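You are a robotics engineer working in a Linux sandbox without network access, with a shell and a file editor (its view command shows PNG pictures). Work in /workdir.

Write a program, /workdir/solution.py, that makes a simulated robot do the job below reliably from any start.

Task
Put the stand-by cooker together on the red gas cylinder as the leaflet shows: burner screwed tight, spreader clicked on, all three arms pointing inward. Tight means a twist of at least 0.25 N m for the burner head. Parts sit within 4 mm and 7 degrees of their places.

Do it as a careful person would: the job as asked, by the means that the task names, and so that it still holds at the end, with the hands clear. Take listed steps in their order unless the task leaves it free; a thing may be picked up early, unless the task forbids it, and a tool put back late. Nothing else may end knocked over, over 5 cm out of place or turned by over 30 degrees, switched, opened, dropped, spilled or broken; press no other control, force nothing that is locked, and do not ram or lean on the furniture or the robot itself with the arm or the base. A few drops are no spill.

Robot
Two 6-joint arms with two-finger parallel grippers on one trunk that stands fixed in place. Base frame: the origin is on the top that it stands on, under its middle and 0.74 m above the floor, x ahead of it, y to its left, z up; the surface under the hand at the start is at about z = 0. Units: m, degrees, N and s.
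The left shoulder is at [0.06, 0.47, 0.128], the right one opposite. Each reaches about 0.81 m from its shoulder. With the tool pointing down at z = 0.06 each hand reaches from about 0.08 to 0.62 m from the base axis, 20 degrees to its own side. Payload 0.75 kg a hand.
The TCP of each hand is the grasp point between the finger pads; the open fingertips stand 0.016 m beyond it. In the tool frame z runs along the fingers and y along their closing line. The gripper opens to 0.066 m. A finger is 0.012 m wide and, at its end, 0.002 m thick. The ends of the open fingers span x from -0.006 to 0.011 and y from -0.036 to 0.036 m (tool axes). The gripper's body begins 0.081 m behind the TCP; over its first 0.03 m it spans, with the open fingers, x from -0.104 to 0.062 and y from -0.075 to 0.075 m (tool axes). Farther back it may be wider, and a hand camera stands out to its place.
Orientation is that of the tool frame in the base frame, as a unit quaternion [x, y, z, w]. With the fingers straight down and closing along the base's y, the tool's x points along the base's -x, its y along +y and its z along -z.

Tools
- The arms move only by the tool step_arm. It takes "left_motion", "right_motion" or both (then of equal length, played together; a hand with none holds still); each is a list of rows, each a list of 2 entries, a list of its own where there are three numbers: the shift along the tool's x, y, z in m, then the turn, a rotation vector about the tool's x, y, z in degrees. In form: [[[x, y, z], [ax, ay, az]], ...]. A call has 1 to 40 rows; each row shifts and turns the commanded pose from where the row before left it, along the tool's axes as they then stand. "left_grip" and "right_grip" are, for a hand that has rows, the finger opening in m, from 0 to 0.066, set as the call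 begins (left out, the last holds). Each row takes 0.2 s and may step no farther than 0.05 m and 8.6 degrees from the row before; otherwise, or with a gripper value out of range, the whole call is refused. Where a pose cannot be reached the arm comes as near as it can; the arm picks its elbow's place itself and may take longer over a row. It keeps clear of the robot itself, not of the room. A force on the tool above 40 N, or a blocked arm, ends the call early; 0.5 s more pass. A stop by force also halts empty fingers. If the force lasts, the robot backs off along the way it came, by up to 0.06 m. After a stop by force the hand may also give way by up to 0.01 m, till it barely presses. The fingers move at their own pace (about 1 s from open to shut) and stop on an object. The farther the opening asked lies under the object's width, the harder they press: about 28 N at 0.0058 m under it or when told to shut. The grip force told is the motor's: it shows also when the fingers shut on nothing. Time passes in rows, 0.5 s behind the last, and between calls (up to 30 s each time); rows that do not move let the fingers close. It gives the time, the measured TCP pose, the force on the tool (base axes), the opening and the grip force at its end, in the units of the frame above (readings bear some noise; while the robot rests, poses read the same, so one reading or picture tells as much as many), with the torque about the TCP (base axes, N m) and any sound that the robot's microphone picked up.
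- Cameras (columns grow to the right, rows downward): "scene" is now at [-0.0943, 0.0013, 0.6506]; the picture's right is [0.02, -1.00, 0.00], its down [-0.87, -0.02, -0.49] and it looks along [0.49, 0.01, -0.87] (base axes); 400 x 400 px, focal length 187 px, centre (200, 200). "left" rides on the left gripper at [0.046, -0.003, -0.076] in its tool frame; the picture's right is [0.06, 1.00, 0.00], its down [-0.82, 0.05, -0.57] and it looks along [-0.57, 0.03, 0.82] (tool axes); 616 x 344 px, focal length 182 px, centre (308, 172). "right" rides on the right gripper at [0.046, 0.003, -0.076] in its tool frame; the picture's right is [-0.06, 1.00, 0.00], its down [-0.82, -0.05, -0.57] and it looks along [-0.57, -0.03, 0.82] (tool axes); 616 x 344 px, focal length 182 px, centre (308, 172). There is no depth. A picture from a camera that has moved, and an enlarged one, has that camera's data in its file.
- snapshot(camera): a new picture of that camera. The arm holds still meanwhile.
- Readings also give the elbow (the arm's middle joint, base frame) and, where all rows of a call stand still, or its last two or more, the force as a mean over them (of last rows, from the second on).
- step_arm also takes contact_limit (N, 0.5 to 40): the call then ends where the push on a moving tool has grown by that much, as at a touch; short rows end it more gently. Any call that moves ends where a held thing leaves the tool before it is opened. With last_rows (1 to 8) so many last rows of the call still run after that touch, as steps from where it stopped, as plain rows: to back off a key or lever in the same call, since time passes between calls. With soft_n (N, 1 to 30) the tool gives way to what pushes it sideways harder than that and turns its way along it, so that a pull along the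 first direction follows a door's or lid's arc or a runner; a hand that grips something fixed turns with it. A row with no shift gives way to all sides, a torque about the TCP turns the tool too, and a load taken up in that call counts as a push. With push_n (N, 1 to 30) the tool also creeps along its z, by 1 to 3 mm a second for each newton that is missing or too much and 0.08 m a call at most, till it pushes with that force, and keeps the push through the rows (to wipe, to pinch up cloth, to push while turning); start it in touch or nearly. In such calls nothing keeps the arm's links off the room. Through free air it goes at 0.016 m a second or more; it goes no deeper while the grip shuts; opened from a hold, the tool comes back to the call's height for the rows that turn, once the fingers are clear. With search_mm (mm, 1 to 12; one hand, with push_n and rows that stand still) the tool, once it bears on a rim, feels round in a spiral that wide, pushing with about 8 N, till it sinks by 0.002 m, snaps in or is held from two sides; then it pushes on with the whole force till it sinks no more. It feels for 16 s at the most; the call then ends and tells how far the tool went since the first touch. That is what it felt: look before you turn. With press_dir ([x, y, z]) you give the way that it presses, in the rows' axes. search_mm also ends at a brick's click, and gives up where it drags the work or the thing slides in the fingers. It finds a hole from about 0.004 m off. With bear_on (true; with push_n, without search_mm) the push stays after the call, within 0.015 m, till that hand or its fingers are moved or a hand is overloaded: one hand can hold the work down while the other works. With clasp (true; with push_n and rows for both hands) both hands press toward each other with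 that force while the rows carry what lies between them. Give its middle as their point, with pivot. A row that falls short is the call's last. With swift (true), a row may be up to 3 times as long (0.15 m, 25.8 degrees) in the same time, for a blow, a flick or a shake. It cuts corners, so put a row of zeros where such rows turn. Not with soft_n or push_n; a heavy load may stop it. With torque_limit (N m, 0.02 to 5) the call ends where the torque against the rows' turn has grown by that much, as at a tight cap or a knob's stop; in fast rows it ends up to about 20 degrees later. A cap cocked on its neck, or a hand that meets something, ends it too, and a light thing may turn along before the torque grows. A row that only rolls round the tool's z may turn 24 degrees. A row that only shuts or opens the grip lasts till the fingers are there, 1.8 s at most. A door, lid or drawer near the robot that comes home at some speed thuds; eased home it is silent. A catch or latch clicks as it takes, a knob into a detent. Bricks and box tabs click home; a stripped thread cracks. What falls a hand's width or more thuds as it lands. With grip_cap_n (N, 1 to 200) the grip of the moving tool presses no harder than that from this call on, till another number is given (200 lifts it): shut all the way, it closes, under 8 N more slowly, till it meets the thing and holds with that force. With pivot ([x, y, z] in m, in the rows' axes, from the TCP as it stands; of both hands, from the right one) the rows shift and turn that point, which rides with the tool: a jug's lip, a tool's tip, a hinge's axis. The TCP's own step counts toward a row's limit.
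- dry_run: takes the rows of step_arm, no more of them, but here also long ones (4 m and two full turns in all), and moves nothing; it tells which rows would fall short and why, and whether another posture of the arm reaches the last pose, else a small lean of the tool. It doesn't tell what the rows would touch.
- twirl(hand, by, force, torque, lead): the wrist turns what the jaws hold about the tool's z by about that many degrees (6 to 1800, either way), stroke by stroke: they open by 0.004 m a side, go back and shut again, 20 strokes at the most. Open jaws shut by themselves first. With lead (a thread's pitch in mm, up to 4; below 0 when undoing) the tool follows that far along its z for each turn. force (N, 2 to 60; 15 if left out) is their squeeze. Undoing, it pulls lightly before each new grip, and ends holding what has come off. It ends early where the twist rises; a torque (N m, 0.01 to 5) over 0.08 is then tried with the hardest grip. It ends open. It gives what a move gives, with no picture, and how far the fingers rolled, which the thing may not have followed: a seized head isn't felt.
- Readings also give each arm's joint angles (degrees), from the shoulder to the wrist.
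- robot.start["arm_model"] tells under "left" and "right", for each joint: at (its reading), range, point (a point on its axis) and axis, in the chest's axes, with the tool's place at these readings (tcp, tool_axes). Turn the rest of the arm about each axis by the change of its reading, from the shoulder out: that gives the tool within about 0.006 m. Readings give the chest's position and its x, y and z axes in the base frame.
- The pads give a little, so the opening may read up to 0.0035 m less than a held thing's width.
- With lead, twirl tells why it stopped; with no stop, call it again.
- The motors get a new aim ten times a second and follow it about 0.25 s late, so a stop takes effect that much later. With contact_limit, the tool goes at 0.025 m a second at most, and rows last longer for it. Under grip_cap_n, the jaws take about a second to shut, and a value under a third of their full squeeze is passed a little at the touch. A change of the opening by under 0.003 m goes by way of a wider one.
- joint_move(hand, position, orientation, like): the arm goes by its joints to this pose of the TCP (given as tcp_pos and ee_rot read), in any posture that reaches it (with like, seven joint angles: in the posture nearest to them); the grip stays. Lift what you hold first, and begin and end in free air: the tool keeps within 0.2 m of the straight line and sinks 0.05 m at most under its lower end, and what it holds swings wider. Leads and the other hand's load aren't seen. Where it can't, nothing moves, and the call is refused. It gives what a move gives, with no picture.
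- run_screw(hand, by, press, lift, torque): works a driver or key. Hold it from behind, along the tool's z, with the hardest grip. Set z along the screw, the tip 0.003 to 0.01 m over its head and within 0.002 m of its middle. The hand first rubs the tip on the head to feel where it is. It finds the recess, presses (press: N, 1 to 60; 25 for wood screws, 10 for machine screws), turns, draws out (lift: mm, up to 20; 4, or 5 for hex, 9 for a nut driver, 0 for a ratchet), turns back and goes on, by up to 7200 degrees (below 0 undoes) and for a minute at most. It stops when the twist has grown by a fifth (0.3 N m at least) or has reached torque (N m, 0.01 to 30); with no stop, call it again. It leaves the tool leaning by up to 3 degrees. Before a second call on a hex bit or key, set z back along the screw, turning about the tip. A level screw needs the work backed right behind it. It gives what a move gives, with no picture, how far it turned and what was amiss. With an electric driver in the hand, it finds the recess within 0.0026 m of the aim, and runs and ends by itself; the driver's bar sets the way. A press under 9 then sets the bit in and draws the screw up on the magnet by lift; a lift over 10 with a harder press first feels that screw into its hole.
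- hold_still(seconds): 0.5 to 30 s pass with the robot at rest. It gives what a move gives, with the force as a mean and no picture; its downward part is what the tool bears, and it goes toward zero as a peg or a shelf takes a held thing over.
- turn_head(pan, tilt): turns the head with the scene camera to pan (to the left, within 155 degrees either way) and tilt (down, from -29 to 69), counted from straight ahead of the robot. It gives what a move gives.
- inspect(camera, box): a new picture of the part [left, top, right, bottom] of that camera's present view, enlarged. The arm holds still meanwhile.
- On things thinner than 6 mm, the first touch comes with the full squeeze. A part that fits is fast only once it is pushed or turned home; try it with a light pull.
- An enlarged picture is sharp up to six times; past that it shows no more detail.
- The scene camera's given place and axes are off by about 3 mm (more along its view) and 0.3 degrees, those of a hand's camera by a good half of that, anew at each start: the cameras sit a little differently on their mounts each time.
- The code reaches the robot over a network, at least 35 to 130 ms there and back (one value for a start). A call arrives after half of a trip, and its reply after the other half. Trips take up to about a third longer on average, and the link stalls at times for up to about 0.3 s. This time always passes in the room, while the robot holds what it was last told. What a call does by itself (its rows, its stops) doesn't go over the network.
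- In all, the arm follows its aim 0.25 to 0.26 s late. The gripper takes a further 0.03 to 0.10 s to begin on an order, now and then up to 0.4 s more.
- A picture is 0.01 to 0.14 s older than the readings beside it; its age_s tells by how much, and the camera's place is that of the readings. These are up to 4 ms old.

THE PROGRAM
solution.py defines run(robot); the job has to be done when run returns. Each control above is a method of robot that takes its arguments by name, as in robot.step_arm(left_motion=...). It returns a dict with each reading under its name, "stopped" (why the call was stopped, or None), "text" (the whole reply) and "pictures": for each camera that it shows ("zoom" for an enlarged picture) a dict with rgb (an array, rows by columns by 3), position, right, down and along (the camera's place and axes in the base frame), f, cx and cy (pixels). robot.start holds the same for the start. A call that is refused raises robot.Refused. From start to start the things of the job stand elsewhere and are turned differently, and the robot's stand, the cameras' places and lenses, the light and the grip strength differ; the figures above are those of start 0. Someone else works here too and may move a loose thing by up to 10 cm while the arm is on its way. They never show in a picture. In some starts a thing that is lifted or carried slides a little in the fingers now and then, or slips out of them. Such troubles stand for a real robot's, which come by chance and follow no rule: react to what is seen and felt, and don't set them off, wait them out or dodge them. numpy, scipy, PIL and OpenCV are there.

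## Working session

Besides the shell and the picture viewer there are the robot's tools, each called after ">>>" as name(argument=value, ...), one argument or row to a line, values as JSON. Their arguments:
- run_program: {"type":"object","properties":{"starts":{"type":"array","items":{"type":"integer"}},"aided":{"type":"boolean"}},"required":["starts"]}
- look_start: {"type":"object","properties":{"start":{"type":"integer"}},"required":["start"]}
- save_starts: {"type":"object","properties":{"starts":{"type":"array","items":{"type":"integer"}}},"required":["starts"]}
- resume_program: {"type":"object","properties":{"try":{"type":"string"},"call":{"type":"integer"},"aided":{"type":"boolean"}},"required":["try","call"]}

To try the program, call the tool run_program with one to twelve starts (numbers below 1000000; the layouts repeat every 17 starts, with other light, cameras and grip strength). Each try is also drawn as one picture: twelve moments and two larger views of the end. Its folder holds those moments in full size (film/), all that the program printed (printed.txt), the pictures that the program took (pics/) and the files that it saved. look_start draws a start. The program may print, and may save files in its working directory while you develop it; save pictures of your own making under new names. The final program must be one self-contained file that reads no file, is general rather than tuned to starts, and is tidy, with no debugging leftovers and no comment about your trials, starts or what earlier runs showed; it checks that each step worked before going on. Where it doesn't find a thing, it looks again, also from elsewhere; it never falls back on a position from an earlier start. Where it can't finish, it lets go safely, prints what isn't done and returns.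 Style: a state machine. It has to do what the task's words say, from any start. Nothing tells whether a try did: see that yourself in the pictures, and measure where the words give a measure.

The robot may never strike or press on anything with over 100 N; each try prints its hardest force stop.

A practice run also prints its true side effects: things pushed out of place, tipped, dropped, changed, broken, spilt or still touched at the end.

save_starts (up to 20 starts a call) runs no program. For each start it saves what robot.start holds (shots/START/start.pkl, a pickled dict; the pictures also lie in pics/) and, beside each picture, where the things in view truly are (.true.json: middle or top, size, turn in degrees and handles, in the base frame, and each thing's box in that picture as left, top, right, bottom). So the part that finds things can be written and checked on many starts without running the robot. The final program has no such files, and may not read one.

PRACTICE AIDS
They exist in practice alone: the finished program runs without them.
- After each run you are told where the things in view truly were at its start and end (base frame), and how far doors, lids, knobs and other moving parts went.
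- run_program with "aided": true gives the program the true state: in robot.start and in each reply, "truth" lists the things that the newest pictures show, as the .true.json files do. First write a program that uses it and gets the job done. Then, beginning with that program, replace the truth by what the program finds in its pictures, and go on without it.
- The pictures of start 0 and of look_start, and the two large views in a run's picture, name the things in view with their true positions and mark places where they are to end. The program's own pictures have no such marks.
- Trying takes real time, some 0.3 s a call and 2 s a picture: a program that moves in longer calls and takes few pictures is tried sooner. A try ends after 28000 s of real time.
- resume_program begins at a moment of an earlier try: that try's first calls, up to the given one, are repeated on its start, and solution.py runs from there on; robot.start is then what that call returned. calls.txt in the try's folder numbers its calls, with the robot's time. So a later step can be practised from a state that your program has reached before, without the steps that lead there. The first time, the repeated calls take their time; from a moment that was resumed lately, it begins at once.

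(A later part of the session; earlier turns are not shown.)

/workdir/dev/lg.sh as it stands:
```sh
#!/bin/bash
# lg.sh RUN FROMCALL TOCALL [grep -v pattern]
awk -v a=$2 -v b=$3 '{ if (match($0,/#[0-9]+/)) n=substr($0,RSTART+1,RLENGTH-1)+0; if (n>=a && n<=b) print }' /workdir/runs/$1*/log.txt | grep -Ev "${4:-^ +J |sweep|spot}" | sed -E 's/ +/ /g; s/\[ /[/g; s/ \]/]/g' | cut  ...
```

>>> run_program(
  starts=[222,224,225,226,227,228,229,230,232,233,234,235],
  aided=true,
)

```text
start 222: the program ran to its end; ended at 643 s after 359 calls; force stops 0; side effects: none; picture: runs/031_start222/film.png
truly, at the start (base frame, m): small gas cylinder middle [0.351, 0.148, 0.089], turned 178.0 degrees; wind shield middle [0.106, 0.267, 0.017], turned -3.0 degrees; pot support arm middle [0.156, -0.04, 0.073], turned -124.0 degrees; pot support arm middle [0.202, -0.07, 0.073], turned -124.0 degrees; pot support arm middle [0.248, -0.101, 0.073], turned -124.0 degrees; burner head middle [0.1, 0.154, 0.032], turned 76.0 degrees; flame spreader middle [0.334, 0.359, 0.01], turned -150.0 degrees; burner board middle [0.371, 0.301, 0.011], turned -91.0 degrees; napkin middle [0.371, 0.506, 0.017], its own corners [[0.444, 0.596, 0.005], [0.282, 0.603, 0.005], [0.278, 0.408, 0.005], [0.47, 0.409, 0.031]], 43% lying open; egg rack base middle [0.29, -0.46, 0.016], turned -90.0 degrees; washing tray middle [0.373, 0.605, 0.02], turned -90.0 degrees; fresh quail egg middle [0.25, -0.305, 0.023], turned -147.0 degrees; stand-by cooker leaflet middle [0.601, 0.213, 0.133], turned -93.0 degrees; fresh quail egg middle [0.2, -0.305, 0.023], turned 5.0 degrees; fresh quail egg middle [0.25, -0.255, 0.023], turned -177.0 degrees; fresh quail egg middle [0.2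, -0.255, 0.023], turned 49.0 degrees
truly, at the end (base frame, m): small gas cylinder middle [0.349, 0.151, 0.089], turned 179.0 degrees; wind shield middle [0.348, 0.151, 0.175], turned -165.0 degrees; pot support arm middle [0.156, -0.04, 0.073], turned -124.0 degrees; pot support arm middle [0.202, -0.07, 0.073], turned -124.0 degrees; pot support arm middle [0.248, -0.101, 0.073], turned -124.0 degrees; burner head middle [0.349, 0.151, 0.192], turned 82.0 degrees; flame spreader middle [0.117, 0.25, 0.006], turned 131.0 degrees; egg rack base middle [0.29, -0.46, 0.016], turned -90.0 degrees; fresh quail egg middle [0.2, -0.305, 0.023], turned 5.0 degrees; fresh quail egg middle [0.25, -0.305, 0.023], turned -147.0 degrees; napkin middle [0.371, 0.506, 0.017], its own corners [[0.444, 0.596, 0.005], [0.282, 0.603, 0.005], [0.278, 0.408, 0.005], [0.47, 0.409, 0.031]], 43% lying open; fresh quail egg middle [0.2, -0.255, 0.023], turned 49.0 degrees; fresh quail egg middle [0.25, -0.255, 0.023], turned -177.0 degrees; pulp egg holder middle [0.225, -0.255, 0.007], turned -90.0 degrees; washing tray middle [0.373, 0.605, 0.02], turned -90.0 degrees; fresh quail egg middle [0.2, -0.205, 0.023], turned 127.0 degrees
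click: the flame spreader did not click
click: the flame spreader did not click
click: the flame spreader did not click
click: the flame spreader did not click
Not done: flame spreader clicked on, arm 1 in its socket, arm 2 in its socket, arm 3 in its socket

start 224: the program ran to its end; ended at 341 s after 169 calls; force stops 0; side effects: none; picture: runs/031_start224/film.png
truly, at the start (base frame, m): small gas cylinder middle [0.327, 0.007, 0.089], turned -90.0 degrees; wind shield middle [0.226, 0.198, 0.017], turned 177.0 degrees; pot support arm middle [0.224, -0.15, 0.073], turned -101.0 degrees; pot support arm middle [0.278, -0.16, 0.073], turned -101.0 degrees; pot support arm middle [0.332, -0.171, 0.073], turned -101.0 degrees; burner head middle [0.49, 0.219, 0.024], turned -25.0 degrees; flame spreader middle [0.388, 0.166, 0.014], turned -98.0 degrees; arm holder middle [0.277, -0.165, 0.026], turned -101.0 degrees; burner board middle [0.428, 0.16, 0.011], turned -98.0 degrees; fresh quail egg middle [0.3, -0.355, 0.023], turned 139.0 degrees; fresh quail egg middle [0.25, -0.355, 0.023], turned 127.0 degrees; fresh quail egg middle [0.3, -0.405, 0.023], turned -177.0 degrees; fresh quail egg middle [0.25, -0.405, 0.023], turned 49.0 degrees; pulp egg holder middle [0.275, -0.405, 0.007], turned -90.0 degrees; napkin middle [0.421, 0.357, 0.017], its own corners [[0.494, 0.447, 0.005], [0.331, 0.455, 0.005], [0.328, 0.26, 0.005], [0.521, 0.261, 0.032]], 43% lying open; fresh quail egg middle [0.3, -0.455, 0.023], turned -147.0 degrees
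truly, at the end (base frame, m): small gas cylinder middle [0.264, 0.013, 0.089], turned -90.0 degrees; wind shield middle [0.265, 0.014, 0.175], turned 63.0 degrees; pot support arm middle [0.224, -0.15, 0.073], turned -101.0 degrees; pot support arm middle [0.278, -0.16, 0.073], turned -101.0 degrees; pot support arm middle [0.332, -0.171, 0.073], turned -101.0 degrees; burner head middle [0.493, 0.21, 0.024], turned -25.0 degrees; flame spreader middle [0.388, 0.166, 0.014], turned -98.0 degrees; fresh quail egg middle [0.25, -0.455, 0.023], turned 5.0 degrees; fresh quail egg middle [0.25, -0.405, 0.023], turned 49.0 degrees; fresh quail egg middle [0.3, -0.455, 0.023], turned -147.0 degrees; fresh quail egg middle [0.25, -0.355, 0.023], turned 127.0 degrees; fresh quail egg middle [0.3, -0.405, 0.023], turned -177.0 degrees; fresh quail egg middle [0.3, -0.355, 0.023], turned 139.0 degrees; pulp egg holder middle [0.275, -0.405, 0.007], turned -90.0 degrees; egg rack base middle [0.34, -0.61, 0.016], turned -90.0 degrees; tea towel middle [0.434, 0.534, 0.017], its own corners [[0.343, 0.627, 0.041], [0.341, 0.431, 0.006], [0.535, 0.425, 0.005], [0.519, 0.638, 0.007]], 39% lying open
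calibrate: the right hand could not be calibrated
pick: the burner head is not where it was
pick: the left hand is held up
pick: the burner head is not where it was
pick: the left hand is held up
Not done: burner head on the stud, burner head screwed tight, flame spreader clicked on, arm 1 in its socket, arm 2 in its socket, arm 3 in its socket

start 225: the program ran to its end; ended at 823 s after 493 calls; force stops 0; side effects: none; picture: runs/031_start225/film.png
truly, at the start (base frame, m): small gas cylinder middle [0.224, -0.033, 0.089], turned -82.0 degrees; wind shield middle [0.142, 0.211, 0.017], turned 163.0 degrees; pot support arm middle [0.323, -0.196, 0.073], turned -106.0 degrees; pot support arm middle [0.376, -0.211, 0.073], turned -106.0 degrees; pot support arm middle [0.429, -0.226, 0.073], turned -106.0 degrees; burner head middle [0.412, -0.104, 0.032], turned 8.0 degrees; flame spreader middle [0.357, 0.192, 0.014], turned -94.0 degrees; arm holder middle [0.375, -0.215, 0.026], turned -106.0 degrees; burner board middle [0.396, 0.172, 0.011], turned -75.0 degrees; fresh quail egg middle [0.25, -0.355, 0.023], turned 139.0 degrees; fresh quail egg middle [0.2, -0.355, 0.023], turned 127.0 degrees; fresh quail egg middle [0.25, -0.405, 0.023], turned -177.0 degrees; fresh quail egg middle [0.2, -0.405, 0.023], turned 49.0 degrees; upper egg tier middle [0.395, -0.395, 0.01], turned -90.0 degrees; pulp egg holder middle [0.225, -0.405, 0.007], turned -90.0 degrees; stand-by cooker leaflet middle [0.604, -0.021, 0.133], turned -91.0 degrees
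truly, at the end (base frame, m): small gas cylinder middle [0.224, -0.033, 0.089], turned -82.0 degrees; wind shield middle [0.225, -0.033, 0.175], turned 52.0 degrees; pot support arm middle [0.277, -0.025, 0.185], turned 8.0 degrees; pot support arm middle [0.19, 0.01, 0.185], turned 128.0 degrees; pot support arm middle [0.203, -0.084, 0.185], turned -112.0 degrees; burner head middle [0.224, -0.033, 0.192], turned 4.0 degrees; flame spreader middle [0.224, -0.033, 0.223], turned -176.0 degrees; fresh quail egg middle [0.2, -0.455, 0.023], turned 5.0 degrees; fresh quail egg middle [0.25, -0.455, 0.023], turned -147.0 degrees; fresh quail egg middle [0.2, -0.405, 0.023], turned 49.0 degrees; fresh quail egg middle [0.25, -0.405, 0.023], turned -177.0 degrees; fresh quail egg middle [0.2, -0.355, 0.023], turned 127.0 degrees; fresh quail egg middle [0.25, -0.355, 0.023], turned 139.0 degrees; pulp egg holder middle [0.225, -0.405, 0.007], turned -90.0 degrees; egg rack base middle [0.29, -0.61, 0.016], turned -90.0 degrees; washing tray middle [0.373, 0.455, 0.02], turned -90.0 degrees
The cooker is put together.

start 226: the program ran to its end; ended at 1388 s after 879 calls; force stops 0; side effects: none; picture: runs/031_start226/film.png
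truly, at the start (base frame, m): small gas cylinder middle [0.304, 0.059, 0.089], turned -89.0 degrees; wind shield middle [0.108, 0.168, 0.017], turned 161.0 degrees; pot support arm middle [0.307, -0.088, 0.073], turned -90.0 degrees; pot support arm middle [0.362, -0.088, 0.073], turned -90.0 degrees; pot support arm middle [0.417, -0.088, 0.073], turned -90.0 degrees; burner head middle [0.485, 0.215, 0.04], turned 89.0 degrees; flame spreader middle [0.456, 0.318, 0.006], turned -88.0 degrees; arm holder middle [0.362, -0.093, 0.026], turned -90.0 degrees; fresh quail egg middle [0.3, -0.255, 0.023], turned 139.0 degrees; fresh quail egg middle [0.25, -0.255, 0.023], turned 127.0 degrees; fresh quail egg middle [0.3, -0.305, 0.023], turned -177.0 degrees; fresh quail egg middle [0.25, -0.305, 0.023], turned 49.0 degrees; pulp egg holder middle [0.275, -0.305, 0.007], turned -90.0 degrees; upper egg tier middle [0.445, -0.295, 0.01], turned -90.0 degrees; fresh quail egg middle [0.3, -0.355, 0.023], turned -147.0 degrees; fresh quail egg middle [0.25, -0.355, 0.023], turned 5.0 degrees
truly, at the end (base frame, m): small gas cylinder middle [0.393, 0.065, 0.089], turned -104.0 degrees; wind shield middle [0.393, 0.066, 0.175], turned 58.0 degrees; pot support arm middle [0.378, 0.117, 0.185], turned 106.0 degrees; pot support arm middle [0.446, 0.053, 0.185], turned -14.0 degrees; pot support arm middle [0.355, 0.026, 0.185], turned -134.0 degrees; burner head middle [0.393, 0.065, 0.192], turned 5.0 degrees; flame spreader middle [0.393, 0.065, 0.223], turned -156.0 degrees; fresh quail egg middle [0.25, -0.355, 0.023], turned 5.0 degrees; fresh quail egg middle [0.3, -0.355, 0.023], turned -147.0 degrees; fresh quail egg middle [0.25, -0.305, 0.023], turned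 49.0 degrees; egg rack base middle [0.34, -0.51, 0.016], turned -90.0 degrees; fresh quail egg middle [0.3, -0.305, 0.023], turned -177.0 degrees; pulp egg holder middle [0.275, -0.305, 0.007], turned -90.0 degrees; fresh quail egg middle [0.25, -0.255, 0.023], turned 127.0 degrees; fresh quail egg middle [0.3, -0.255, 0.023], turned 139.0 degrees; napkin middle [0.423, 0.465, 0.017], its own corners [[0.494, 0.555, 0.005], [0.332, 0.563, 0.005], [0.329, 0.367, 0.005], [0.524, 0.369, 0.031]], 44% lying open
calibrate: the right hand could not be calibrated
screw: the left hand is held up
screw: the left hand is held up
pick: the fingers did not get hold of the flame spreader
The cooker is put together.

start 227: the program ran to its end; ended at 850 s after 484 calls; force stops 0; side effects: none; picture: runs/031_start227/film.png
truly, at the start (base frame, m): small gas cylinder middle [0.292, -0.039, 0.089], turned -86.0 degrees; wind shield middle [0.154, 0.159, 0.017], turned 157.0 degrees; pot support arm middle [0.307, -0.205, 0.073], turned -93.0 degrees; pot support arm middle [0.362, -0.208, 0.073], turned -93.0 degrees; pot support arm middle [0.417, -0.21, 0.073], turned -93.0 degrees; burner head middle [0.444, -0.009, 0.032], turned 33.0 degrees; flame spreader middle [0.361, 0.142, 0.014], turned -13.0 degrees; arm holder middle [0.362, -0.212, 0.026], turned -93.0 degrees; fresh quail egg middle [0.25, -0.355, 0.023], turned 139.0 degrees; upper egg tier middle [0.395, -0.395, 0.01], turned -90.0 degrees; fresh quail egg middle [0.25, -0.405, 0.023], turned -177.0 degrees; burner board middle [0.369, 0.157, 0.011], turned -91.0 degrees; fresh quail egg middle [0.2, -0.355, 0.023], turned 127.0 degrees; fresh quail egg middle [0.2, -0.405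, 0.023], turned 49.0 degrees; fresh quail egg middle [0.25, -0.455, 0.023], turned -147.0 degrees; pulp egg holder middle [0.225, -0.405, 0.007], turned -90.0 degrees
truly, at the end (base frame, m): small gas cylinder middle [0.291, -0.041, 0.089], turned -88.0 degrees; wind shield middle [0.291, -0.041, 0.175], turned -21.0 degrees; pot support arm middle [0.345, -0.039, 0.185], turned 2.0 degrees; pot support arm middle [0.262, 0.005, 0.185], turned 122.0 degrees; pot support arm middle [0.265, -0.088, 0.185], turned -118.0 degrees; burner head middle [0.291, -0.041, 0.192], turned 40.0 degrees; flame spreader middle [0.291, -0.041, 0.223], turned 81.0 degrees; fresh quail egg middle [0.2, -0.455, 0.023], turned 5.0 degrees; fresh quail egg middle [0.25, -0.455, 0.023], turned -147.0 degrees; fresh quail egg middle [0.2, -0.405, 0.023], turned 49.0 degrees; fresh quail egg middle [0.25, -0.405, 0.023], turned -177.0 degrees; fresh quail egg middle [0.2, -0.355, 0.023], turned 127.0 degrees; fresh quail egg middle [0.25, -0.355, 0.023], turned 139.0 degrees; pulp egg holder middle [0.225, -0.405, 0.007], turned -90.0 degrees; egg rack base middle [0.29, -0.61, 0.016], turned -90.0 degrees; washing tray middle [0.373, 0.455, 0.02], turned -90.0 degrees
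The cooker is put together.

start 228: the program ran to its end; ended at 922 s after 557 calls; force stops 0; side effects: none; picture: runs/031_start228/film.png
truly, at the start (base frame, m): small gas cylinder middle [0.266, 0.075, 0.089], turned -81.0 degrees; wind shield middle [0.229, 0.256, 0.017], turned -91.0 degrees; pot support arm middle [0.23, -0.12, 0.073], turned -74.0 degrees; pot support arm middle [0.283, -0.106, 0.073], turned -74.0 degrees; pot support arm middle [0.336, -0.091, 0.073], turned -74.0 degrees; burner head middle [0.437, 0.112, 0.032], turned 77.0 degrees; flame spreader middle [0.343, 0.281, 0.014], turned 170.0 degrees; arm holder middle [0.284, -0.11, 0.026], turned -74.0 degrees; fresh quail egg middle [0.25, -0.255, 0.023], turned 139.0 degrees; fresh quail egg middle [0.2, -0.255, 0.023], turned 127.0 degrees; fresh quail egg middle [0.25, -0.305, 0.023], turned -177.0 degrees; fresh quail egg middle [0.2, -0.305, 0.023], turned 49.0 degrees; burner board middle [0.404, 0.288, 0.011], turned -95.0 degrees; pulp egg holder middle [0.225, -0.305, 0.007], turned -90.0 degrees; upper egg tier middle [0.395, -0.295, 0.01], turned -90.0 degrees; fresh quail egg middle [0.25, -0.355, 0.023], turned -147.0 degrees
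truly, at the end (base frame, m): small gas cylinder middle [0.265, 0.075, 0.089], turned -82.0 degrees; wind shield middle [0.266, 0.076, 0.175], turned -42.0 degrees; pot support arm middle [0.319, 0.083, 0.185], turned 8.0 degrees; pot support arm middle [0.245, 0.025, 0.185], turned -112.0 degrees; pot support arm middle [0.231, 0.118, 0.185], turned 128.0 degrees; burner head middle [0.265, 0.075, 0.192], turned 39.0 degrees; flame spreader middle [0.265, 0.075, 0.223], turned -5.0 degrees; fresh quail egg middle [0.2, -0.355, 0.023], turned 5.0 degrees; fresh quail egg middle [0.25, -0.355, 0.023], turned -147.0 degrees; egg rack base middle [0.29, -0.51, 0.016], turned -90.0 degrees; fresh quail egg middle [0.2, -0.305, 0.023], turned 49.0 degrees; fresh quail egg middle [0.25, -0.305, 0.023], turned -177.0 degrees; pulp egg holder middle [0.225, -0.305, 0.007], turned -90.0 degrees; napkin middle [0.371, 0.456, 0.017], its own corners [[0.444, 0.546, 0.005], [0.282, 0.553, 0.005], [0.278, 0.358, 0.005], [0.47, 0.359, 0.031]], 43% lying open; fresh quail egg middle [0.2, -0.255, 0.023], turned 127.0 degrees; fresh quail egg middle [0.25, -0.255, 0.023], turned 139.0 degrees
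click: the flame spreader did not click
lower: the pot support arm sticks on its way down
The cooker is put together.

start 229: the program ran to its end; ended at 528 s after 240 calls; force stops 0; side effects: none; picture: runs/031_start229/film.png
truly, at the start (base frame, m): small gas cylinder middle [0.299, -0.016, 0.089], turned -81.0 degrees; wind shield middle [0.199, 0.175, 0.017], turned -67.0 degrees; pot support arm middle [0.291, -0.186, 0.073], turned -106.0 degrees; pot support arm middle [0.343, -0.201, 0.073], turned -106.0 degrees; pot support arm middle [0.396, -0.217, 0.073], turned -106.0 degrees; burner head middle [0.48, 0.029, 0.032], turned 50.0 degrees; flame spreader middle [0.435, 0.16, 0.014], turned -23.0 degrees; arm holder middle [0.342, -0.205, 0.026], turned -106.0 degrees; fresh quail egg middle [0.3, -0.355, 0.023], turned 139.0 degrees; fresh quail egg middle [0.25, -0.355, 0.023], turned 127.0 degrees; burner board middle [0.441, 0.155, 0.011], turned -87.0 degrees; fresh quail egg middle [0.3, -0.405, 0.023], turned -177.0 degrees; fresh quail egg middle [0.25, -0.405, 0.023], turned 49.0 degrees; pulp egg holder middle [0.275, -0.405, 0.007], turned -90.0 degrees; fresh quail egg middle [0.3, -0.455, 0.023], turned -147.0 degrees; fresh quail egg middle [0.25, -0.455, 0.023], turned 5.0 degrees
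truly, at the end (base frame, m): small gas cylinder middle [0.299, -0.018, 0.089], turned -82.0 degrees; wind shield middle [0.298, -0.019, 0.174], turned -146.0 degrees; pot support arm middle [0.291, -0.186, 0.073], turned -106.0 degrees; pot support arm middle [0.343, -0.201, 0.073], turned -106.0 degrees; pot support arm middle [0.396, -0.217, 0.073], turned -106.0 degrees; burner head middle [0.299, -0.018, 0.192], turned 9.0 degrees; flame spreader middle [0.435, 0.16, 0.014], turned -23.0 degrees; fresh quail egg middle [0.25, -0.455, 0.023], turned 5.0 degrees; fresh quail egg middle [0.25, -0.405, 0.023], turned 49.0 degrees; fresh quail egg middle [0.3, -0.455, 0.023], turned -147.0 degrees; fresh quail egg middle [0.3, -0.405, 0.023], turned -177.0 degrees; fresh quail egg middle [0.25, -0.355, 0.023], turned 127.0 degrees; fresh quail egg middle [0.3, -0.355, 0.023], turned 139.0 degrees; pulp egg holder middle [0.275, -0.405, 0.007], turned -90.0 degrees; egg rack base middle [0.34, -0.61, 0.016], turned -90.0 degrees; washing tray middle [0.423, 0.455, 0.02], turned -90.0 degrees
screw: the right hand is held up
screw: the right hand is held up
screw: the right hand is held up
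screw: the right hand is held up
Not done: burner head screwed tight, flame spreader clicked on, arm 1 in its socket, arm 2 in its socket, arm 3 in its socket

start 230: the program ran to its end; ended at 617 s after 359 calls; force stops 0; side effects: none; picture: runs/031_start230/film.png
truly, at the start (base frame, m): small gas cylinder middle [0.304, 0.026, 0.089], turned -98.0 degrees; wind shield middle [0.186, 0.259, 0.017], turned 3.0 degrees; pot support arm middle [0.343, -0.167, 0.073], turned -99.0 degrees; pot support arm middle [0.398, -0.175, 0.073], turned -99.0 degrees; pot support arm middle [0.452, -0.183, 0.073], turned -99.0 degrees; burner head middle [0.542, 0.217, 0.032], turned -15.0 degrees; flame spreader middle [0.355, 0.2, 0.014], turned 137.0 degrees; burner board middle [0.404, 0.225, 0.011], turned -97.0 degrees; arm holder middle [0.397, -0.179, 0.026], turned -99.0 degrees; fresh quail egg middle [0.25, -0.305, 0.023], turned 127.0 degrees; fresh quail egg middle [0.3, -0.305, 0.023], turned 139.0 degrees; fresh quail egg middle [0.25, -0.355, 0.023], turned 49.0 degrees; fresh quail egg middle [0.3, -0.355, 0.023], turned -177.0 degrees; pulp egg holder middle [0.275, -0.355, 0.007], turned -90.0 degrees; stand-by cooker leaflet middle [0.649, -0.047, 0.133], turned -93.0 degrees; napkin middle [0.421, 0.406, 0.017], its own corners [[0.494, 0.496, 0.005], [0.332, 0.503, 0.005], [0.328, 0.308, 0.005], [0.52, 0.309, 0.031]], 43% lying open
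truly, at the end (base frame, m): small gas cylinder middle [0.303, 0.026, 0.089], turned -98.0 degrees; wind shield middle [0.304, 0.026, 0.175], turned -103.0 degrees; pot support arm middle [0.343, -0.167, 0.073], turned -99.0 degrees; pot support arm middle [0.398, -0.175, 0.073], turned -99.0 degrees; pot support arm middle [0.452, -0.183, 0.073], turned -99.0 degrees; burner head middle [0.303, 0.026, 0.192], turned -135.0 degrees; flame spreader middle [0.355, 0.2, 0.014], turned 137.0 degrees; fresh quail egg middle [0.25, -0.405, 0.023], turned 5.0 degrees; fresh quail egg middle [0.3, -0.405, 0.023], turned -147.0 degrees; fresh quail egg middle [0.25, -0.355, 0.023], turned 49.0 degrees; fresh quail egg middle [0.3, -0.355, 0.023], turned -177.0 degrees; fresh quail egg middle [0.25, -0.305, 0.023], turned 127.0 degrees; pulp egg holder middle [0.275, -0.355, 0.007], turned -90.0 degrees; fresh quail egg middle [0.3, -0.305, 0.023], turned 139.0 degrees; egg rack base middle [0.34, -0.56, 0.016], turned -90.0 degrees; burner board middle [0.404, 0.225, 0.011], turned -97.0 degrees
screw: the left hand is held up
screw: the left hand is held up
screw: the left hand is held up
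screw: the left hand is held up
Not done: burner head screwed tight, flame spreader clicked on, arm 1 in its socket, arm 2 in its socket, arm 3 in its socket

start 232: the program ran to its end; ended at 864 s after 457 calls; force stops 0; side effects: none; picture: runs/031_start232/film.png
truly, at the start (base frame, m): small gas cylinder middle [0.299, 0.106, 0.089], turned -89.0 degrees; wind shield middle [0.187, 0.292, 0.017], turned -147.0 degrees; pot support arm middle [0.255, -0.118, 0.073], turned -92.0 degrees; pot support arm middle [0.31, -0.119, 0.073], turned -92.0 degrees; pot support arm middle [0.365, -0.121, 0.073], turned -92.0 degrees; burner head middle [0.451, -0.05, 0.032], turned 121.0 degrees; flame spreader middle [0.448, 0.128, 0.006], turned -14.0 degrees; arm holder middle [0.31, -0.124, 0.026], turned -92.0 degrees; burner board middle [0.43, 0.252, 0.011], turned -90.0 degrees; fresh quail egg middle [0.3, -0.255, 0.023], turned 139.0 degrees; fresh quail egg middle [0.25, -0.255, 0.023], turned 127.0 degrees; fresh quail egg middle [0.3, -0.305, 0.023], turned -177.0 degrees; fresh quail egg middle [0.25, -0.305, 0.023], turned 49.0 degrees; pulp egg holder middle [0.275, -0.305, 0.007], turned -90.0 degrees; fresh quail egg middle [0.3, -0.355, 0.023], turned -147.0 degrees; fresh quail egg middle [0.25, -0.355, 0.023], turned 5.0 degrees
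truly, at the end (base frame, m): small gas cylinder middle [0.294, 0.109, 0.089], turned -95.0 degrees; wind shield middle [0.293, 0.109, 0.175], turned -158.0 degrees; pot support arm middle [0.271, 0.158, 0.185], turned 115.0 degrees; pot support arm middle [0.294, 0.077, 0.171], turned 121.0 degrees; pot support arm middle [0.263, 0.064, 0.185], turned -125.0 degrees; burner head middle [0.294, 0.109, 0.192], turned 154.0 degrees; flame spreader middle [0.294, 0.109, 0.223], turned 81.0 degrees; arm holder middle [0.31, -0.126, 0.026], turned -91.0 degrees; fresh quail egg middle [0.25, -0.255, 0.023], turned 127.0 degrees; fresh quail egg middle [0.3, -0.255, 0.023], turned 139.0 degrees; burner board middle [0.43, 0.252, 0.011], turned -90.0 degrees; fresh quail egg middle [0.25, -0.305, 0.023], turned 49.0 degrees; fresh quail egg middle [0.3, -0.305, 0.023], turned -177.0 degrees; pulp egg holder middle [0.275, -0.305, 0.007], turned -90.0 degrees; stand-by cooker leaflet middle [0.643, 0.027, 0.133], turned -92.0 degrees; napkin middle [0.421, 0.456, 0.017], its own corners [[0.494, 0.546, 0.005], [0.331, 0.554, 0.005], [0.328, 0.359, 0.005], [0.52, 0.359, 0.031]], 43% lying open
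mate: the cylinder is not where it was
mate: the cylinder is not where it was
mate: the cylinder is not where it was
mate: the cylinder is not where it was
give_up: the right hand was stopped: stopped in row 10 (right hand): the held thing left the tool; the commanded pose is now the measured one
Not done: arm 3 in its socket

start 233: the program ran to its end; ended at 827 s after 464 calls; force stops 0; side effects: none; picture: runs/031_start233/film.png
truly, at the start (base frame, m): small gas cylinder middle [0.248, 0.035, 0.089], turned -103.0 degrees; wind shield middle [0.141, 0.235, 0.017], turned 13.0 degrees; pot support arm middle [0.207, -0.154, 0.073], turned -80.0 degrees; pot support arm middle [0.261, -0.145, 0.073], turned -80.0 degrees; pot support arm middle [0.315, -0.136, 0.073], turned -80.0 degrees; burner head middle [0.413, -0.122, 0.032], turned 138.0 degrees; flame spreader middle [0.381, 0.254, 0.012], turned 96.0 degrees; arm holder middle [0.262, -0.149, 0.026], turned -80.0 degrees; burner board middle [0.348, 0.21, 0.011], turned -98.0 degrees; fresh quail egg middle [0.25, -0.305, 0.023], turned 139.0 degrees; stand-by cooker leaflet middle [0.586, 0.062, 0.133], turned -90.0 degrees; fresh quail egg middle [0.2, -0.305, 0.023], turned 127.0 degrees; fresh quail egg middle [0.25, -0.355, 0.023], turned -177.0 degrees; upper egg tier middle [0.395, -0.345, 0.01], turned -90.0 degrees; fresh quail egg middle [0.2, -0.355, 0.023], turned 49.0 degrees; pulp egg holder middle [0.225, -0.355, 0.007], turned -90.0 degrees
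truly, at the end (base frame, m): small gas cylinder middle [0.247, 0.035, 0.089], turned -104.0 degrees; wind shield middle [0.248, 0.034, 0.175], turned -127.0 degrees; pot support arm middle [0.3, 0.022, 0.185], turned -14.0 degrees; pot support arm middle [0.21, -0.004, 0.185], turned -134.0 degrees; pot support arm middle [0.232, 0.087, 0.185], turned 106.0 degrees; burner head middle [0.247, 0.035, 0.192], turned 81.0 degrees; flame spreader middle [0.247, 0.035, 0.223], turned -86.0 degrees; fresh quail egg middle [0.2, -0.405, 0.023], turned 5.0 degrees; fresh quail egg middle [0.25, -0.405, 0.023], turned -147.0 degrees; fresh quail egg middle [0.2, -0.355, 0.023], turned 49.0 degrees; fresh quail egg middle [0.25, -0.355, 0.023], turned -177.0 degrees; fresh quail egg middle [0.2, -0.305, 0.023], turned 127.0 degrees; pulp egg holder middle [0.225, -0.355, 0.007], turned -90.0 degrees; fresh quail egg middle [0.25, -0.305, 0.023], turned 139.0 degrees; egg rack base middle [0.29, -0.56, 0.016], turned -90.0 degrees; napkin middle [0.371, 0.406, 0.017], its own corners [[0.444, 0.496, 0.005], [0.281, 0.504, 0.005], [0.278, 0.309, 0.005], [0.47, 0.309, 0.031]], 43% lying open
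lift: the pot support arm slid in the fingers
The cooker is put together.

start 234: the program ran to its end; ended at 922 s after 530 calls; force stops 0; side effects: none; picture: runs/031_start234/film.png
truly, at the start (base frame, m): small gas cylinder middle [0.342, 0.11, 0.089], turned -90.0 degrees; wind shield middle [0.127, 0.121, 0.017], turned -46.0 degrees; pot support arm middle [0.302, -0.09, 0.073], turned -83.0 degrees; pot support arm middle [0.357, -0.083, 0.073], turned -83.0 degrees; pot support arm middle [0.411, -0.076, 0.073], turned -83.0 degrees; burner head middle [0.482, 0.224, 0.032], turned -95.0 degrees; flame spreader middle [0.346, 0.309, 0.014], turned 13.0 degrees; arm holder middle [0.357, -0.087, 0.026], turned -83.0 degrees; fresh quail egg middle [0.3, -0.205, 0.023], turned 139.0 degrees; fresh quail egg middle [0.25, -0.205, 0.023], turned 127.0 degrees; fresh quail egg middle [0.3, -0.255, 0.023], turned -177.0 degrees; fresh quail egg middle [0.25, -0.255, 0.023], turned 49.0 degrees; burner board middle [0.408, 0.323, 0.011], turned -109.0 degrees; pulp egg holder middle [0.275, -0.255, 0.007], turned -90.0 degrees; fresh quail egg middle [0.3, -0.305, 0.023], turned -147.0 degrees; fresh quail egg middle [0.25, -0.305, 0.023], turned 5.0 degrees
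truly, at the end (base frame, m): small gas cylinder middle [0.34, 0.11, 0.089], turned -91.0 degrees; wind shield middle [0.341, 0.11, 0.175], turned -108.0 degrees; pot support arm middle [0.125, -0.144, 0.004], turned -91.0 degrees; pot support arm middle [0.313, 0.063, 0.185], turned -121.0 degrees; pot support arm middle [0.314, 0.157, 0.185], turned 119.0 degrees; burner head middle [0.34, 0.11, 0.192], turned 135.0 degrees; flame spreader middle [0.34, 0.11, 0.223], turned 82.0 degrees; fresh quail egg middle [0.25, -0.305, 0.023], turned 5.0 degrees; egg rack base middle [0.34, -0.46, 0.016], turned -90.0 degrees; fresh quail egg middle [0.3, -0.305, 0.023], turned -147.0 degrees; fresh quail egg middle [0.25, -0.255, 0.023], turned 49.0 degrees; fresh quail egg middle [0.3, -0.255, 0.023], turned -177.0 degrees; napkin middle [0.421, 0.506, 0.017], its own corners [[0.494, 0.596, 0.005], [0.331, 0.604, 0.005], [0.328, 0.409, 0.005], [0.52, 0.409, 0.031]], 43% lying open; pulp egg holder middle [0.275, -0.255, 0.007], turned -90.0 degrees; fresh quail egg middle [0.25, -0.205, 0.023], turned 127.0 degrees; fresh quail egg middle [0.3, -0.205, 0.023], turned 139.0 degrees
mate: the cylinder is not where it was
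choose: no hand can take an arm to a free socket
choose: no hand can take an arm to a free socket
choose: no hand can take an arm to a free socket
choose: no hand can take an arm to a free socket
Not done: arm 3 in its socket

start 235: the program ran to its end; ended at 336 s after 165 calls; force stops 0; side effects: none; picture: runs/031_start235/film.png
truly, at the start (base frame, m): small gas cylinder middle [0.313, 0.033, 0.089], turned -78.0 degrees; wind shield middle [0.092, 0.25, 0.017], turned 168.0 degrees; pot support arm middle [0.255, -0.168, 0.073], turned -94.0 degrees; pot support arm middle [0.31, -0.173, 0.073], turned -94.0 degrees; pot support arm middle [0.365, -0.177, 0.073], turned -94.0 degrees; burner head middle [0.147, 0.062, 0.032], turned -46.0 degrees; flame spreader middle [0.364, 0.256, 0.014], turned 102.0 degrees; arm holder middle [0.31, -0.177, 0.026], turned -94.0 degrees; fresh quail egg middle [0.25, -0.305, 0.023], turned 139.0 degrees; burner board middle [0.381, 0.219, 0.011], turned -82.0 degrees; fresh quail egg middle [0.2, -0.305, 0.023], turned 127.0 degrees; fresh quail egg middle [0.25, -0.355, 0.023], turned -177.0 degrees; fresh quail egg middle [0.2, -0.355, 0.023], turned 49.0 degrees; upper egg tier middle [0.395, -0.345, 0.01], turned -90.0 degrees; pulp egg holder middle [0.225, -0.355, 0.007], turned -90.0 degrees; fresh quail egg middle [0.25, -0.405, 0.023], turned -147.0 degrees
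truly, at the end (base frame, m): small gas cylinder middle [0.313, 0.033, 0.089], turned -78.0 degrees; wind shield middle [0.313, 0.034, 0.175], turned 78.0 degrees; pot support arm middle [0.255, -0.168, 0.073], turned -94.0 degrees; pot support arm middle [0.31, -0.173, 0.073], turned -94.0 degrees; pot support arm middle [0.365, -0.177, 0.073], turned -94.0 degrees; burner head middle [0.313, 0.033, 0.199], turned 96.0 degrees; flame spreader middle [0.364, 0.256, 0.014], turned 102.0 degrees; fresh quail egg middle [0.2, -0.405, 0.023], turned 5.0 degrees; fresh quail egg middle [0.25, -0.405, 0.023], turned -147.0 degrees; fresh quail egg middle [0.2, -0.355, 0.023], turned 49.0 degrees; fresh quail egg middle [0.25, -0.355, 0.023], turned -177.0 degrees; fresh quail egg middle [0.2, -0.305, 0.023], turned 127.0 degrees; pulp egg holder middle [0.225, -0.355, 0.007], turned -90.0 degrees; fresh quail egg middle [0.25, -0.305, 0.023], turned 139.0 degrees; egg rack base middle [0.29, -0.56, 0.016], turned -90.0 degrees; napkin middle [0.371, 0.406, 0.017], its own corners [[0.444, 0.496, 0.005], [0.281, 0.504, 0.005], [0.278, 0.309, 0.005], [0.47, 0.309, 0.031]], 43% lying open
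pick: the burner head is not where it was
screw: the left hand is held up
screw: the left hand is held up
screw: the left hand is held up
screw: the left hand is held up
Not done: burner head screwed tight, flame spreader clicked on, arm 1 in its socket, arm 2 in its socket, arm 3 in its socket
```

```bash
cd /workdir; for s in 229 230 235; do echo "--- $s"; grep -n -E '^==|^!!' runs/031_start$s/log.txt | cut -c1-110 | sed -n 1,40p | awk '{printf "%s | ", $0} END {print ""}' | sed -E 's/real=[0-9]+//g; s/[0-9]+:== //g'; done
```

```text
--- 229
survey #0 t=0  | calibrate #14 t=9  | choose #31 t=81  | pick #31 t=81  left wind shield grasp[ -55.     1.4   35.9  122.  -122.    10.7] place[  0.   0. | lift #39 t=111  | carry #41 t=114  | mate #46 t=132  left wind shield grasp[ -55.     1.4   35.9  122.  -122.    10.7] place[  0.   0 | lower #76 t=164  | release #82 t=170  | check #84 t=174  | choose #86 t=174  | pick #86 t=174  left burner head grasp[ -2.5   0.   51.3   0.  150.    0. ] place[  0.   0.   0 | lift #94 t=192  | carry #96 t=195  | mate #100 t=203  left burner head grasp[ -2.5   0.   51.3   0.  150.    0. ] place[  0.   0.    | lower #114 t=218  | release #117 t=220  | check #119 t=225  | choose #121 t=225  | screw #121 t=225  | 235:!! screw Setback('the right hand is held up') | recover #125 t=248  | survey #127 t=252  | calibrate #136 t=259  | choose #136 t=259  | screw #136 t=259  | tighten #183 t=419  | 333:!! screw Setback('the right hand is held up') | recover #190 t=430  | survey #192 t=434  | calibrate #203 t=439  | choose #203 t=439  | screw #203 t=439  | 362:!! screw Setback('the right hand is held up') | recover #206 t=461  | survey #208 t=465  | calibrate #218 t=472  | choose #218 t=472  | screw #218 t=472  | tighten #230 t=507  | 
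--- 230
survey #0 t=0  | calibrate #14 t=9  | choose #31 t=81  | pick #31 t=81  left wind shield grasp[ -55.    -0.    36.  -127.3  127.3    0. ] place[  0.   0. | lift #39 t=112  | carry #41 t=115  | mate #45 t=129  left wind shield grasp[ -55.    -0.    36.  -127.3  127.3    0. ] place[  0.   0 | lower #107 t=195  | release #113 t=200  | check #115 t=204  | choose #117 t=204  | pick #117 t=204  left burner head grasp[ -1.7   0.   51.7   0.  160.    0. ] place[  0.   0.    | lift #127 t=221  | carry #129 t=224  | mate #133 t=233  left burner head grasp[ -1.7   0.   51.7   0.  160.    0. ] place[  0.   0.    | lower #165 t=267  | release #168 t=270  | check #170 t=274  | choose #172 t=274  | screw #172 t=274  | 306:!! screw Setback('the left hand is held up') | recover #175 t=289  | survey #177 t=293  | calibrate #186 t=297  | choose #186 t=297  | screw #186 t=297  | tighten #195 t=324  | tighten #215 t=356  | tighten #243 t=417  | tighten #263 t=450  | tighten #291 t=508  | tighten #319 t=566  | 508:!! screw Setback('the left hand is held up') | recover #331 t=583  | survey #333 t=587  | calibrate #343 t=589  | choose #343 t=589  | screw #343 t=589  | 535:!! screw Setback('the left hand is held up') | recover #346 t=602  | 
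--- 235
survey #0 t=0  | calibrate #14 t=9  | choose #31 t=76  | pick #31 t=76  left wind shield grasp[ -55.    -0.    36.  -127.3  127.3    0. ] place[  0.   0. | lift #41 t=111  | carry #43 t=114  | mate #47 t=129  left wind shield grasp[ -55.    -0.    36.  -127.3  127.3    0. ] place[  0.   0 | lower #61 t=145  | release #67 t=150  | check #69 t=154  | choose #71 t=154  | pick #71 t=154  left burner head grasp[ -1.7   0.   51.7   0.  160.    0. ] place[  0.   0.   0 | 135:!! pick Lost('the burner head is not where it was') | recover #73 t=162  | survey #75 t=166  | calibrate #86 t=171  | choose #86 t=171  | pick #86 t=171  left burner head grasp[ -4.3   0.   49.5   0.  120.    0. ] place[   0.    0.   | lift #94 t=198  | carry #96 t=201  | mate #100 t=212  left burner head grasp[ -4.3   0.   49.5   0.  120.    0. ] place[   0.    0.  | lower #110 t=222  | release #113 t=224  | check #115 t=228  | choose #117 t=228  | screw #117 t=228  | 227:!! screw Setback('the left hand is held up') | recover #120 t=245  | survey #122 t=249  | calibrate #131 t=253  | choose #131 t=253  | screw #131 t=253  | 253:!! screw Setback('the left hand is held up') | recover #134 t=273  | survey #136 t=277  | calibrate #145 t=282  | choose #145 t=282  | screw #145 t=282  | 279:!! screw Setback('the left hand is held up') | recover #148 t=302  | 
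```

```bash
cd /workdir; W=260 dev/lg.sh 031_start235 117 121 'sweep|spot'; echo; W=260 dev/lg.sh 031_start229 121 126 'sweep|spot'; echo;  W=260 dev/lg.sh 031_start229 183 191 'sweep|spot'
```

```text
== choose #117 t=228 real=517
== screw #117 t=228 real=517
 #118 l step39 {'left_grip': 0.066} t=241 p=[311.4 36.9 330.4] F=[3.4 -4.4 2.] tw=-0.04 r=161.8 w=66.1 
 J l 0 0 q 60.66 29.74 27.67 -2.89 107.58 161.79 went 25.23 22.29 -78.82 -58.75 34.16 257.53 lag 0.18 -2.64 1.39 -0.18 -0.88 0.23 err -0.10 -15.45 33.64 0.72 -16.94 1.03 mm [1. -4.5 -10.5]
 sight cylinder [310.7 38. 0.6 0. 0.3 12.1] moved [-2.8 -0.5 1.2] v037
 #120 l step9 t=245 p=[315. 33.2 287.7] F=[-3. 5.2 -2.3] tw=0.04 r=160.3 w=66.1 
 J l 0 0 q 60.59 41.55 13.67 -3.05 119.14 160.34 went 0.01 1.88 0.00 -0.10 0.34 -0.49 lag 0.04 -3.29 5.22 -0.05 -3.07 -0.11 err -0.02 -3.58 8.67 -0.03 -3.86 0.39 mm [0.6 -0.6 -6.2]
!! screw Setback('the left hand is held up')
== recover #120 t=245 real=529
 #121 l step1 {'left_grip': 0.066} t=246 p=[315. 33.2 287.8] F=[-3.6 4.3 -1.9] tw=0.05 r=160.3 w=66.1 

== choose #121 t=225 real=506
== screw #121 t=225 real=506
 #122 l step19 t=232 p=[201. 455.7 334.5] F=[1. -1.3 3.] tw=0.02 r=5.1 w=65.7 
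 J l 0 0 q 5.06 -37.68 101.87 0.06 113.85 5.09 went -55.24 -50.00 30.91 -6.36 44.67 17.00 lag -0.31 0.10 -0.27 0.12 0.19 -0.29 err 0.06 -0.68 -0.13 0.06 -0.15 0.09 mm [-1.8 -0.2 2.5]
 #123 r step36 {'right_grip': 0.066} t=240 p=[268.6 -78.1 465.1] F=[3.5 5.3 3.4] tw=0.02 r=-161.4 w=66.0 
 J r 0 0 q 60.91 -3.97 61.80 3.79 72.43 -161.38 went 55.28 82.03 -140.78 3.97 8.74 -162.58 lag 0.11 -1.50 0.39 0.13 -0.53 -0.12 err 0.17 -49.08 100.58 -0.39 -50.75 -3.55 mm [1.7 3.8 -5.1]
 sight cylinder [300.1 -19.2 -2.6 0.1 -0.1 9.4] moved [0.3 -4.1 -3.3] v036
 #125 r step20 t=248 p=[298.7 -18.2 286.4] F=[1. 1.9 2.] tw=-0.03 r=-158.7 w=66.0 
 J r 0 0 q 61.12 39.95 17.10 3.73 117.06 -158.68 went -0.09 19.95 -33.10 0.20 18.77 0.63 lag -0.17 -1.55 1.80 -0.01 -1.00 -0.21 err 0.14 -5.32 12.10 0.18 -5.94 -0.09 mm [-0.8 2.2 -5.9]
!! screw Setback('the right hand is held up')
== recover #125 t=248 real=525
 #126 r step1 {'right_grip': 0.066} t=249 p=[298.8 -18.2 286.2] F=[-0.2 0.8 1.9] tw=-0.02 r=-158.7 w=66.0 

 #183 r step40 {'torque_limit': 0.2} t=419 p=[298.8 -22.6 217.9] F=[-2.2 -3.4 -0.8] tw=-0.34 r=20.8 w=50.3 stopped in row 27 (right hand): the torque grew by the amount asked; the commanded pose is 
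 J r 1 0 q 60.86 33.75 42.55 3.51 103.78 20.83 went -0.02 0.07 -0.12 0.02 0.07 9.68 lag 0.00 0.00 0.00 0.00 0.00 0.00 err -0.12 -0.79 1.05 0.19 -0.54 -141.48 mm [-1.4 -2.7 1.7]
== tighten #183 t=419 real=720
 #184 r step4 t=421 p=[298.8 -22.5 217.9] F=[-0.3 0.8 1.7] tw=0.01 r=20.7 w=50.3 
 #185 r step4 t=422 p=[298.8 -22.5 217.8] F=[3.1 5.6 5.2] tw=0.32 r=20.9 w=50.3 
 #186 r step4 t=424 p=[298.8 -22.5 217.8] F=[5.6 8. 8.8] tw=0.38 r=21.9 w=50.3 
 #187 r step4 t=425 p=[298.7 -22.4 217.8] F=[6.2 8.5 9.1] tw=0.49 r=23.5 w=50.3 
 #188 r step4 t=426 p=[298.6 -22.5 217.9] F=[-4.1 -9.9 -0.8] tw=0.57 r=25.1 w=50.3 
 #189 r step1 {'right_grip': 0.066} t=427 p=[298.5 -22.5 218.2] F=[-5.3 -10.4 -4.5] tw=-0.01 r=28.6 w=65.9 
 #190 r step11 t=430 p=[297.8 -21.5 294.4] F=[0.2 0.1 -1.5] tw=0.05 r=25.7 w=65.9 
 J r 0 0 q 60.99 39.93 15.36 3.55 117.90 25.68 went 0.01 5.54 -19.80 -0.02 7.43 -0.03 lag 0.07 -2.02 2.14 -0.48 -1.43 1.83 err 0.02 -4.93 10.36 0.26 -5.10 -2.83 mm [-0.5 1. -1.4]
!! screw Setback('the right hand is held up')
== recover #190 t=430 real=732
 #191 r step1 {'right_grip': 0.066} t=431 p=[297.9 -21.5 294.7] F=[0.5 -0.1 -2.3] tw=0.07 r=25.5 w=65.9 
```

```bash
cd /workdir; W=200 dev/lg.sh 031_start230 186 332 'sweep|spot|refine| J ' | awk 'NR<45 || NR>125'
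```

```text
== calibrate #186 t=297 real=618
== choose #186 t=297 real=618
== screw #186 t=297 real=618
 #187 l step20 {'left_grip': 0.066} t=309 p=[302.1 29.2 336.] F=[6.7 -12.6 8.5] tw=-0.04 r=162.7 w=65.9 
 sight cylinder [301.8 28.4 0.3 -0.1 0.7 -7.7] moved [-1.9 1.1 0.3] v054
 #189 l step10 t=314 p=[307.1 21.1 276.9] F=[5. -9.4 2.9] tw=-0.03 r=163.8 w=65.9 
 #190 l step11 t=317 p=[302.9 28.2 241.9] F=[8.9 -14.6 6.] tw=-0.04 r=163.5 w=65.9 
 #192 l step8 t=319 p=[303.4 28.5 220.9] F=[7.1 -12. 4.8] tw=-0.03 r=163.4 w=65.9 
 #194 l step1 {'left_grip': 0} t=321 p=[304.1 28.9 221.3] F=[3.9 -8.3 -0.2] tw=-0.01 r=163.5 w=50.6 
 #195 l step40 {'torque_limit': 0.2} t=324 p=[304.6 28.4 220.9] F=[-5.9 10.4 -2.6] tw=-0.07 r=111.3 w=50.6 stopped in row 9 (left hand): the torque grew by the amount asked; the commanded pose is n 
== tighten #195 t=324 real=640
 #196 l step4 t=326 p=[304.6 28.3 220.9] F=[-7.2 12.2 -2.5] tw=0.06 r=110.3 w=50.6 
 #197 l step4 t=327 p=[304.6 28.3 220.9] F=[0.7 -3.2 3.1] tw=0.05 r=108.1 w=50.6 
 #198 l step4 t=328 p=[304.6 28.2 220.8] F=[1. -3.7 4.1] tw=0.06 r=106.2 w=50.6 
 #199 l step4 t=330 p=[304.6 28.2 220.9] F=[-7.6 13. -3.8] tw=0.07 r=104.5 w=50.6 
 #200 l step4 t=331 p=[304.6 28.1 220.8] F=[0.5 -2.2 3.5] tw=0.04 r=102.3 w=50.6 
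 #201 l step4 t=333 p=[304.6 28.3 220.8] F=[-3.9 7. -1.8] tw=0.05 r=100.4 w=50.6 
 #202 l step4 t=334 p=[304.8 28.3 221.] F=[-5.9 10. -2.6] tw=0.09 r=98.1 w=50.5 
 #203 l step4 t=336 p=[304.8 28.2 221.] F=[7. -12.5 10.8] tw=0.07 r=96.3 w=50.5 
 #204 l step4 t=337 p=[304.8 28.2 221.] F=[-0.1 0.7 0.7] tw=0.04 r=94.3 w=50.5 
 #205 l step4 t=338 p=[304.8 28.2 221.] F=[0. 0.2 -0.8] tw=0.02 r=92.2 w=50.5 
 #206 l step4 t=340 p=[304.7 28.2 221.] F=[-0.7 0.5 -0.5] tw=0.04 r=90.1 w=50.5 
 #207 l step4 t=341 p=[304.7 28.2 221.] F=[-2.3 4.4 0.1] tw=0.03 r=88.1 w=50.5 
 #208 l step4 t=342 p=[304.7 28.2 221.] F=[-1.7 3.2 -0.3] tw=0.05 r=86.3 w=50.5 
 #209 l step4 t=344 p=[304.7 28.1 220.9] F=[-3.7 4.3 -0.4] tw=0.03 r=84.2 w=50.5 
 #210 l step1 {'left_grip': 0.066} t=345 p=[304.7 28.3 221.1] F=[-1.6 2.6 -2.2] tw=-0.00 r=83.8 w=65.2 
 #211 l step12 t=348 p=[302.4 28.2 227.3] F=[7.2 -13.9 6.] tw=-0.01 r=136.5 w=65.2 
 #213 l step8 t=350 p=[304.1 28.1 218.9] F=[-6.6 10.6 -4.6] tw=0.02 r=163.5 w=65.2 
 #214 l step1 {'left_grip': 0} t=352 p=[303.7 27.8 218.9] F=[-3. 5.9 -0.1] tw=0.03 r=163.5 w=50.7 
 #215 l step40 {'torque_limit': 0.2} t=356 p=[303.7 28.1 218.6] F=[-5.3 9.8 -7.9] tw=-0.06 r=93.3 w=50.7 stopped in row 12 (left hand): the torque grew by the amount asked; the commanded pose is 
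== tighten #215 t=356 real=678
 #216 l step4 t=357 p=[303.8 28. 218.6] F=[-6. 10.3 -8.2] tw=0.03 r=92.2 w=50.7 
 #217 l step4 t=359 p=[303.8 28. 218.6] F=[1.5 -5.1 5.4] tw=0.10 r=90.2 w=50.7 
 #218 l step4 t=360 p=[303.7 28. 218.6] F=[-3.3 4.8 -3.4] tw=0.09 r=88.2 w=50.7 
 #219 l step4 t=362 p=[303.9 27.9 218.7] F=[-2.6 4.1 -3.4] tw=0.05 r=86.1 w=50.7 
 #220 l step4 t=363 p=[303.9 27.9 218.7] F=[-2.8 4.2 -3.9] tw=0.04 r=83.9 w=50.7 
 #221 l step4 t=364 p=[303.9 28. 218.6] F=[-1.7 4.1 -4.3] tw=0.06 r=82.2 w=50.7 
 #222 l step4 t=366 p=[303.9 28. 218.6] F=[-3.2 4.9 -4.2] tw=0.08 r=80.1 w=50.7 
 #223 l step4 t=367 p=[304. 28. 218.6] F=[-2.8 5.1 -4.7] tw=0.06 r=78.0 w=50.7 
 #224 l step4 t=368 p=[304. 27.9 218.6] F=[-2.6 4.3 -3.2] tw=0.04 r=76.2 w=50.7 
 #225 l step4 t=370 p=[304. 27.9 218.6] F=[-3.5 5.7 -4.] tw=0.03 r=74.0 w=50.7 
 #226 l step4 t=371 p=[304. 28. 218.6] F=[-2. 3.2 -3.9] tw=0.05 r=72.1 w=50.7 
 #227 l step4 t=373 p=[304. 28. 218.6] F=[-3.2 5.5 -4.3] tw=0.07 r=69.9 w=50.7 
 #228 l step4 t=374 p=[304. 28. 218.6] F=[-2.2 3.6 -3.6] tw=0.07 r=68.2 w=50.7 
 #313 l step1 {'left_grip': 0.066} t=548 p=[303.2 27.4 217.3] F=[1.6 -2.4 -1.5] tw=0.00 r=-155.8 w=66.0 
 #314 l step40 t=556 p=[302.4 27.8 218.5] F=[4.7 -8.5 1.8] tw=0.00 r=118.0 w=66.0 
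 #315 l step10 t=559 p=[302.3 27.6 220.8] F=[-4.3 5.8 -3.3] tw=-0.02 r=163.5 w=66.0 
 #317 l step6 t=561 p=[304.1 27.2 219.4] F=[-6.6 10.2 -5.6] tw=0.06 r=163.2 w=66.0 
 #318 l step1 {'left_grip': 0} t=563 p=[303.6 27.2 219.1] F=[-3.5 5.3 0.7] tw=-0.00 r=163.3 w=51.0 
 #319 l step40 {'torque_limit': 0.2} t=566 p=[303.1 27.4 219.] F=[-4.8 10.4 -7.7] tw=-0.20 r=110.9 w=51.0 stopped in row 10 (left hand): the torque grew by the amount asked; the commanded pose is 
== tighten #319 t=566 real=894
 #320 l step4 t=567 p=[303.1 27.4 219.] F=[-6.8 11.1 -9.3] tw=0.13 r=110.8 w=51.0 
 #321 l step4 t=568 p=[303.1 27.5 219.] F=[0.6 -3.6 2.9] tw=0.15 r=108.7 w=51.0 
 #322 l step4 t=570 p=[303. 27.5 219.] F=[-7.2 12.5 -9.3] tw=0.16 r=106.9 w=51.0 
 #323 l step4 t=571 p=[303. 27.5 219.] F=[1.5 -4.6 3.4] tw=0.23 r=105.2 w=51.0 
 #324 l step4 t=572 p=[303. 27.5 219.] F=[1.5 -2.6 3.2] tw=0.31 r=103.4 w=51.0 
 #325 l step4 t=574 p=[303. 27.5 219.] F=[1.5 -4.9 3.1] tw=0.30 r=101.7 w=51.0 
 #326 l step4 t=575 p=[303.1 27.5 219.] F=[-8.1 12.8 -8.2] tw=0.35 r=100.0 w=51.0 
 #327 l step4 t=577 p=[303.1 27.5 219.] F=[-0.4 -1.5 2.] tw=0.44 r=98.6 w=51.0 
 #328 l step4 t=578 p=[303.1 27.5 219.] F=[0. -0.8 1.7] tw=0.53 r=96.9 w=51.0 
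 #329 l step4 t=580 p=[303.1 27.5 219.] F=[-1.5 -0.9 0.] tw=0.60 r=95.5 w=51.0 
 #330 l step1 {'left_grip': 0.066} t=580 p=[302.5 28.5 221.7] F=[-6.6 9.8 -5.] tw=-0.02 r=92.2 w=66.1 
 #331 l step11 t=583 p=[307.5 21.8 295.2] F=[2. -2.1 -1.9] tw=-0.02 r=92.9 w=66.1 
!! screw Setback('the left hand is held up')
== recover #331 t=583 real=912
 #332 l step1 {'left_grip': 0.066} t=584 p=[307.5 21.9 290.7] F=[1.6 -3.2 -1.] tw=-0.00 r=92.9 w=66.1 
```

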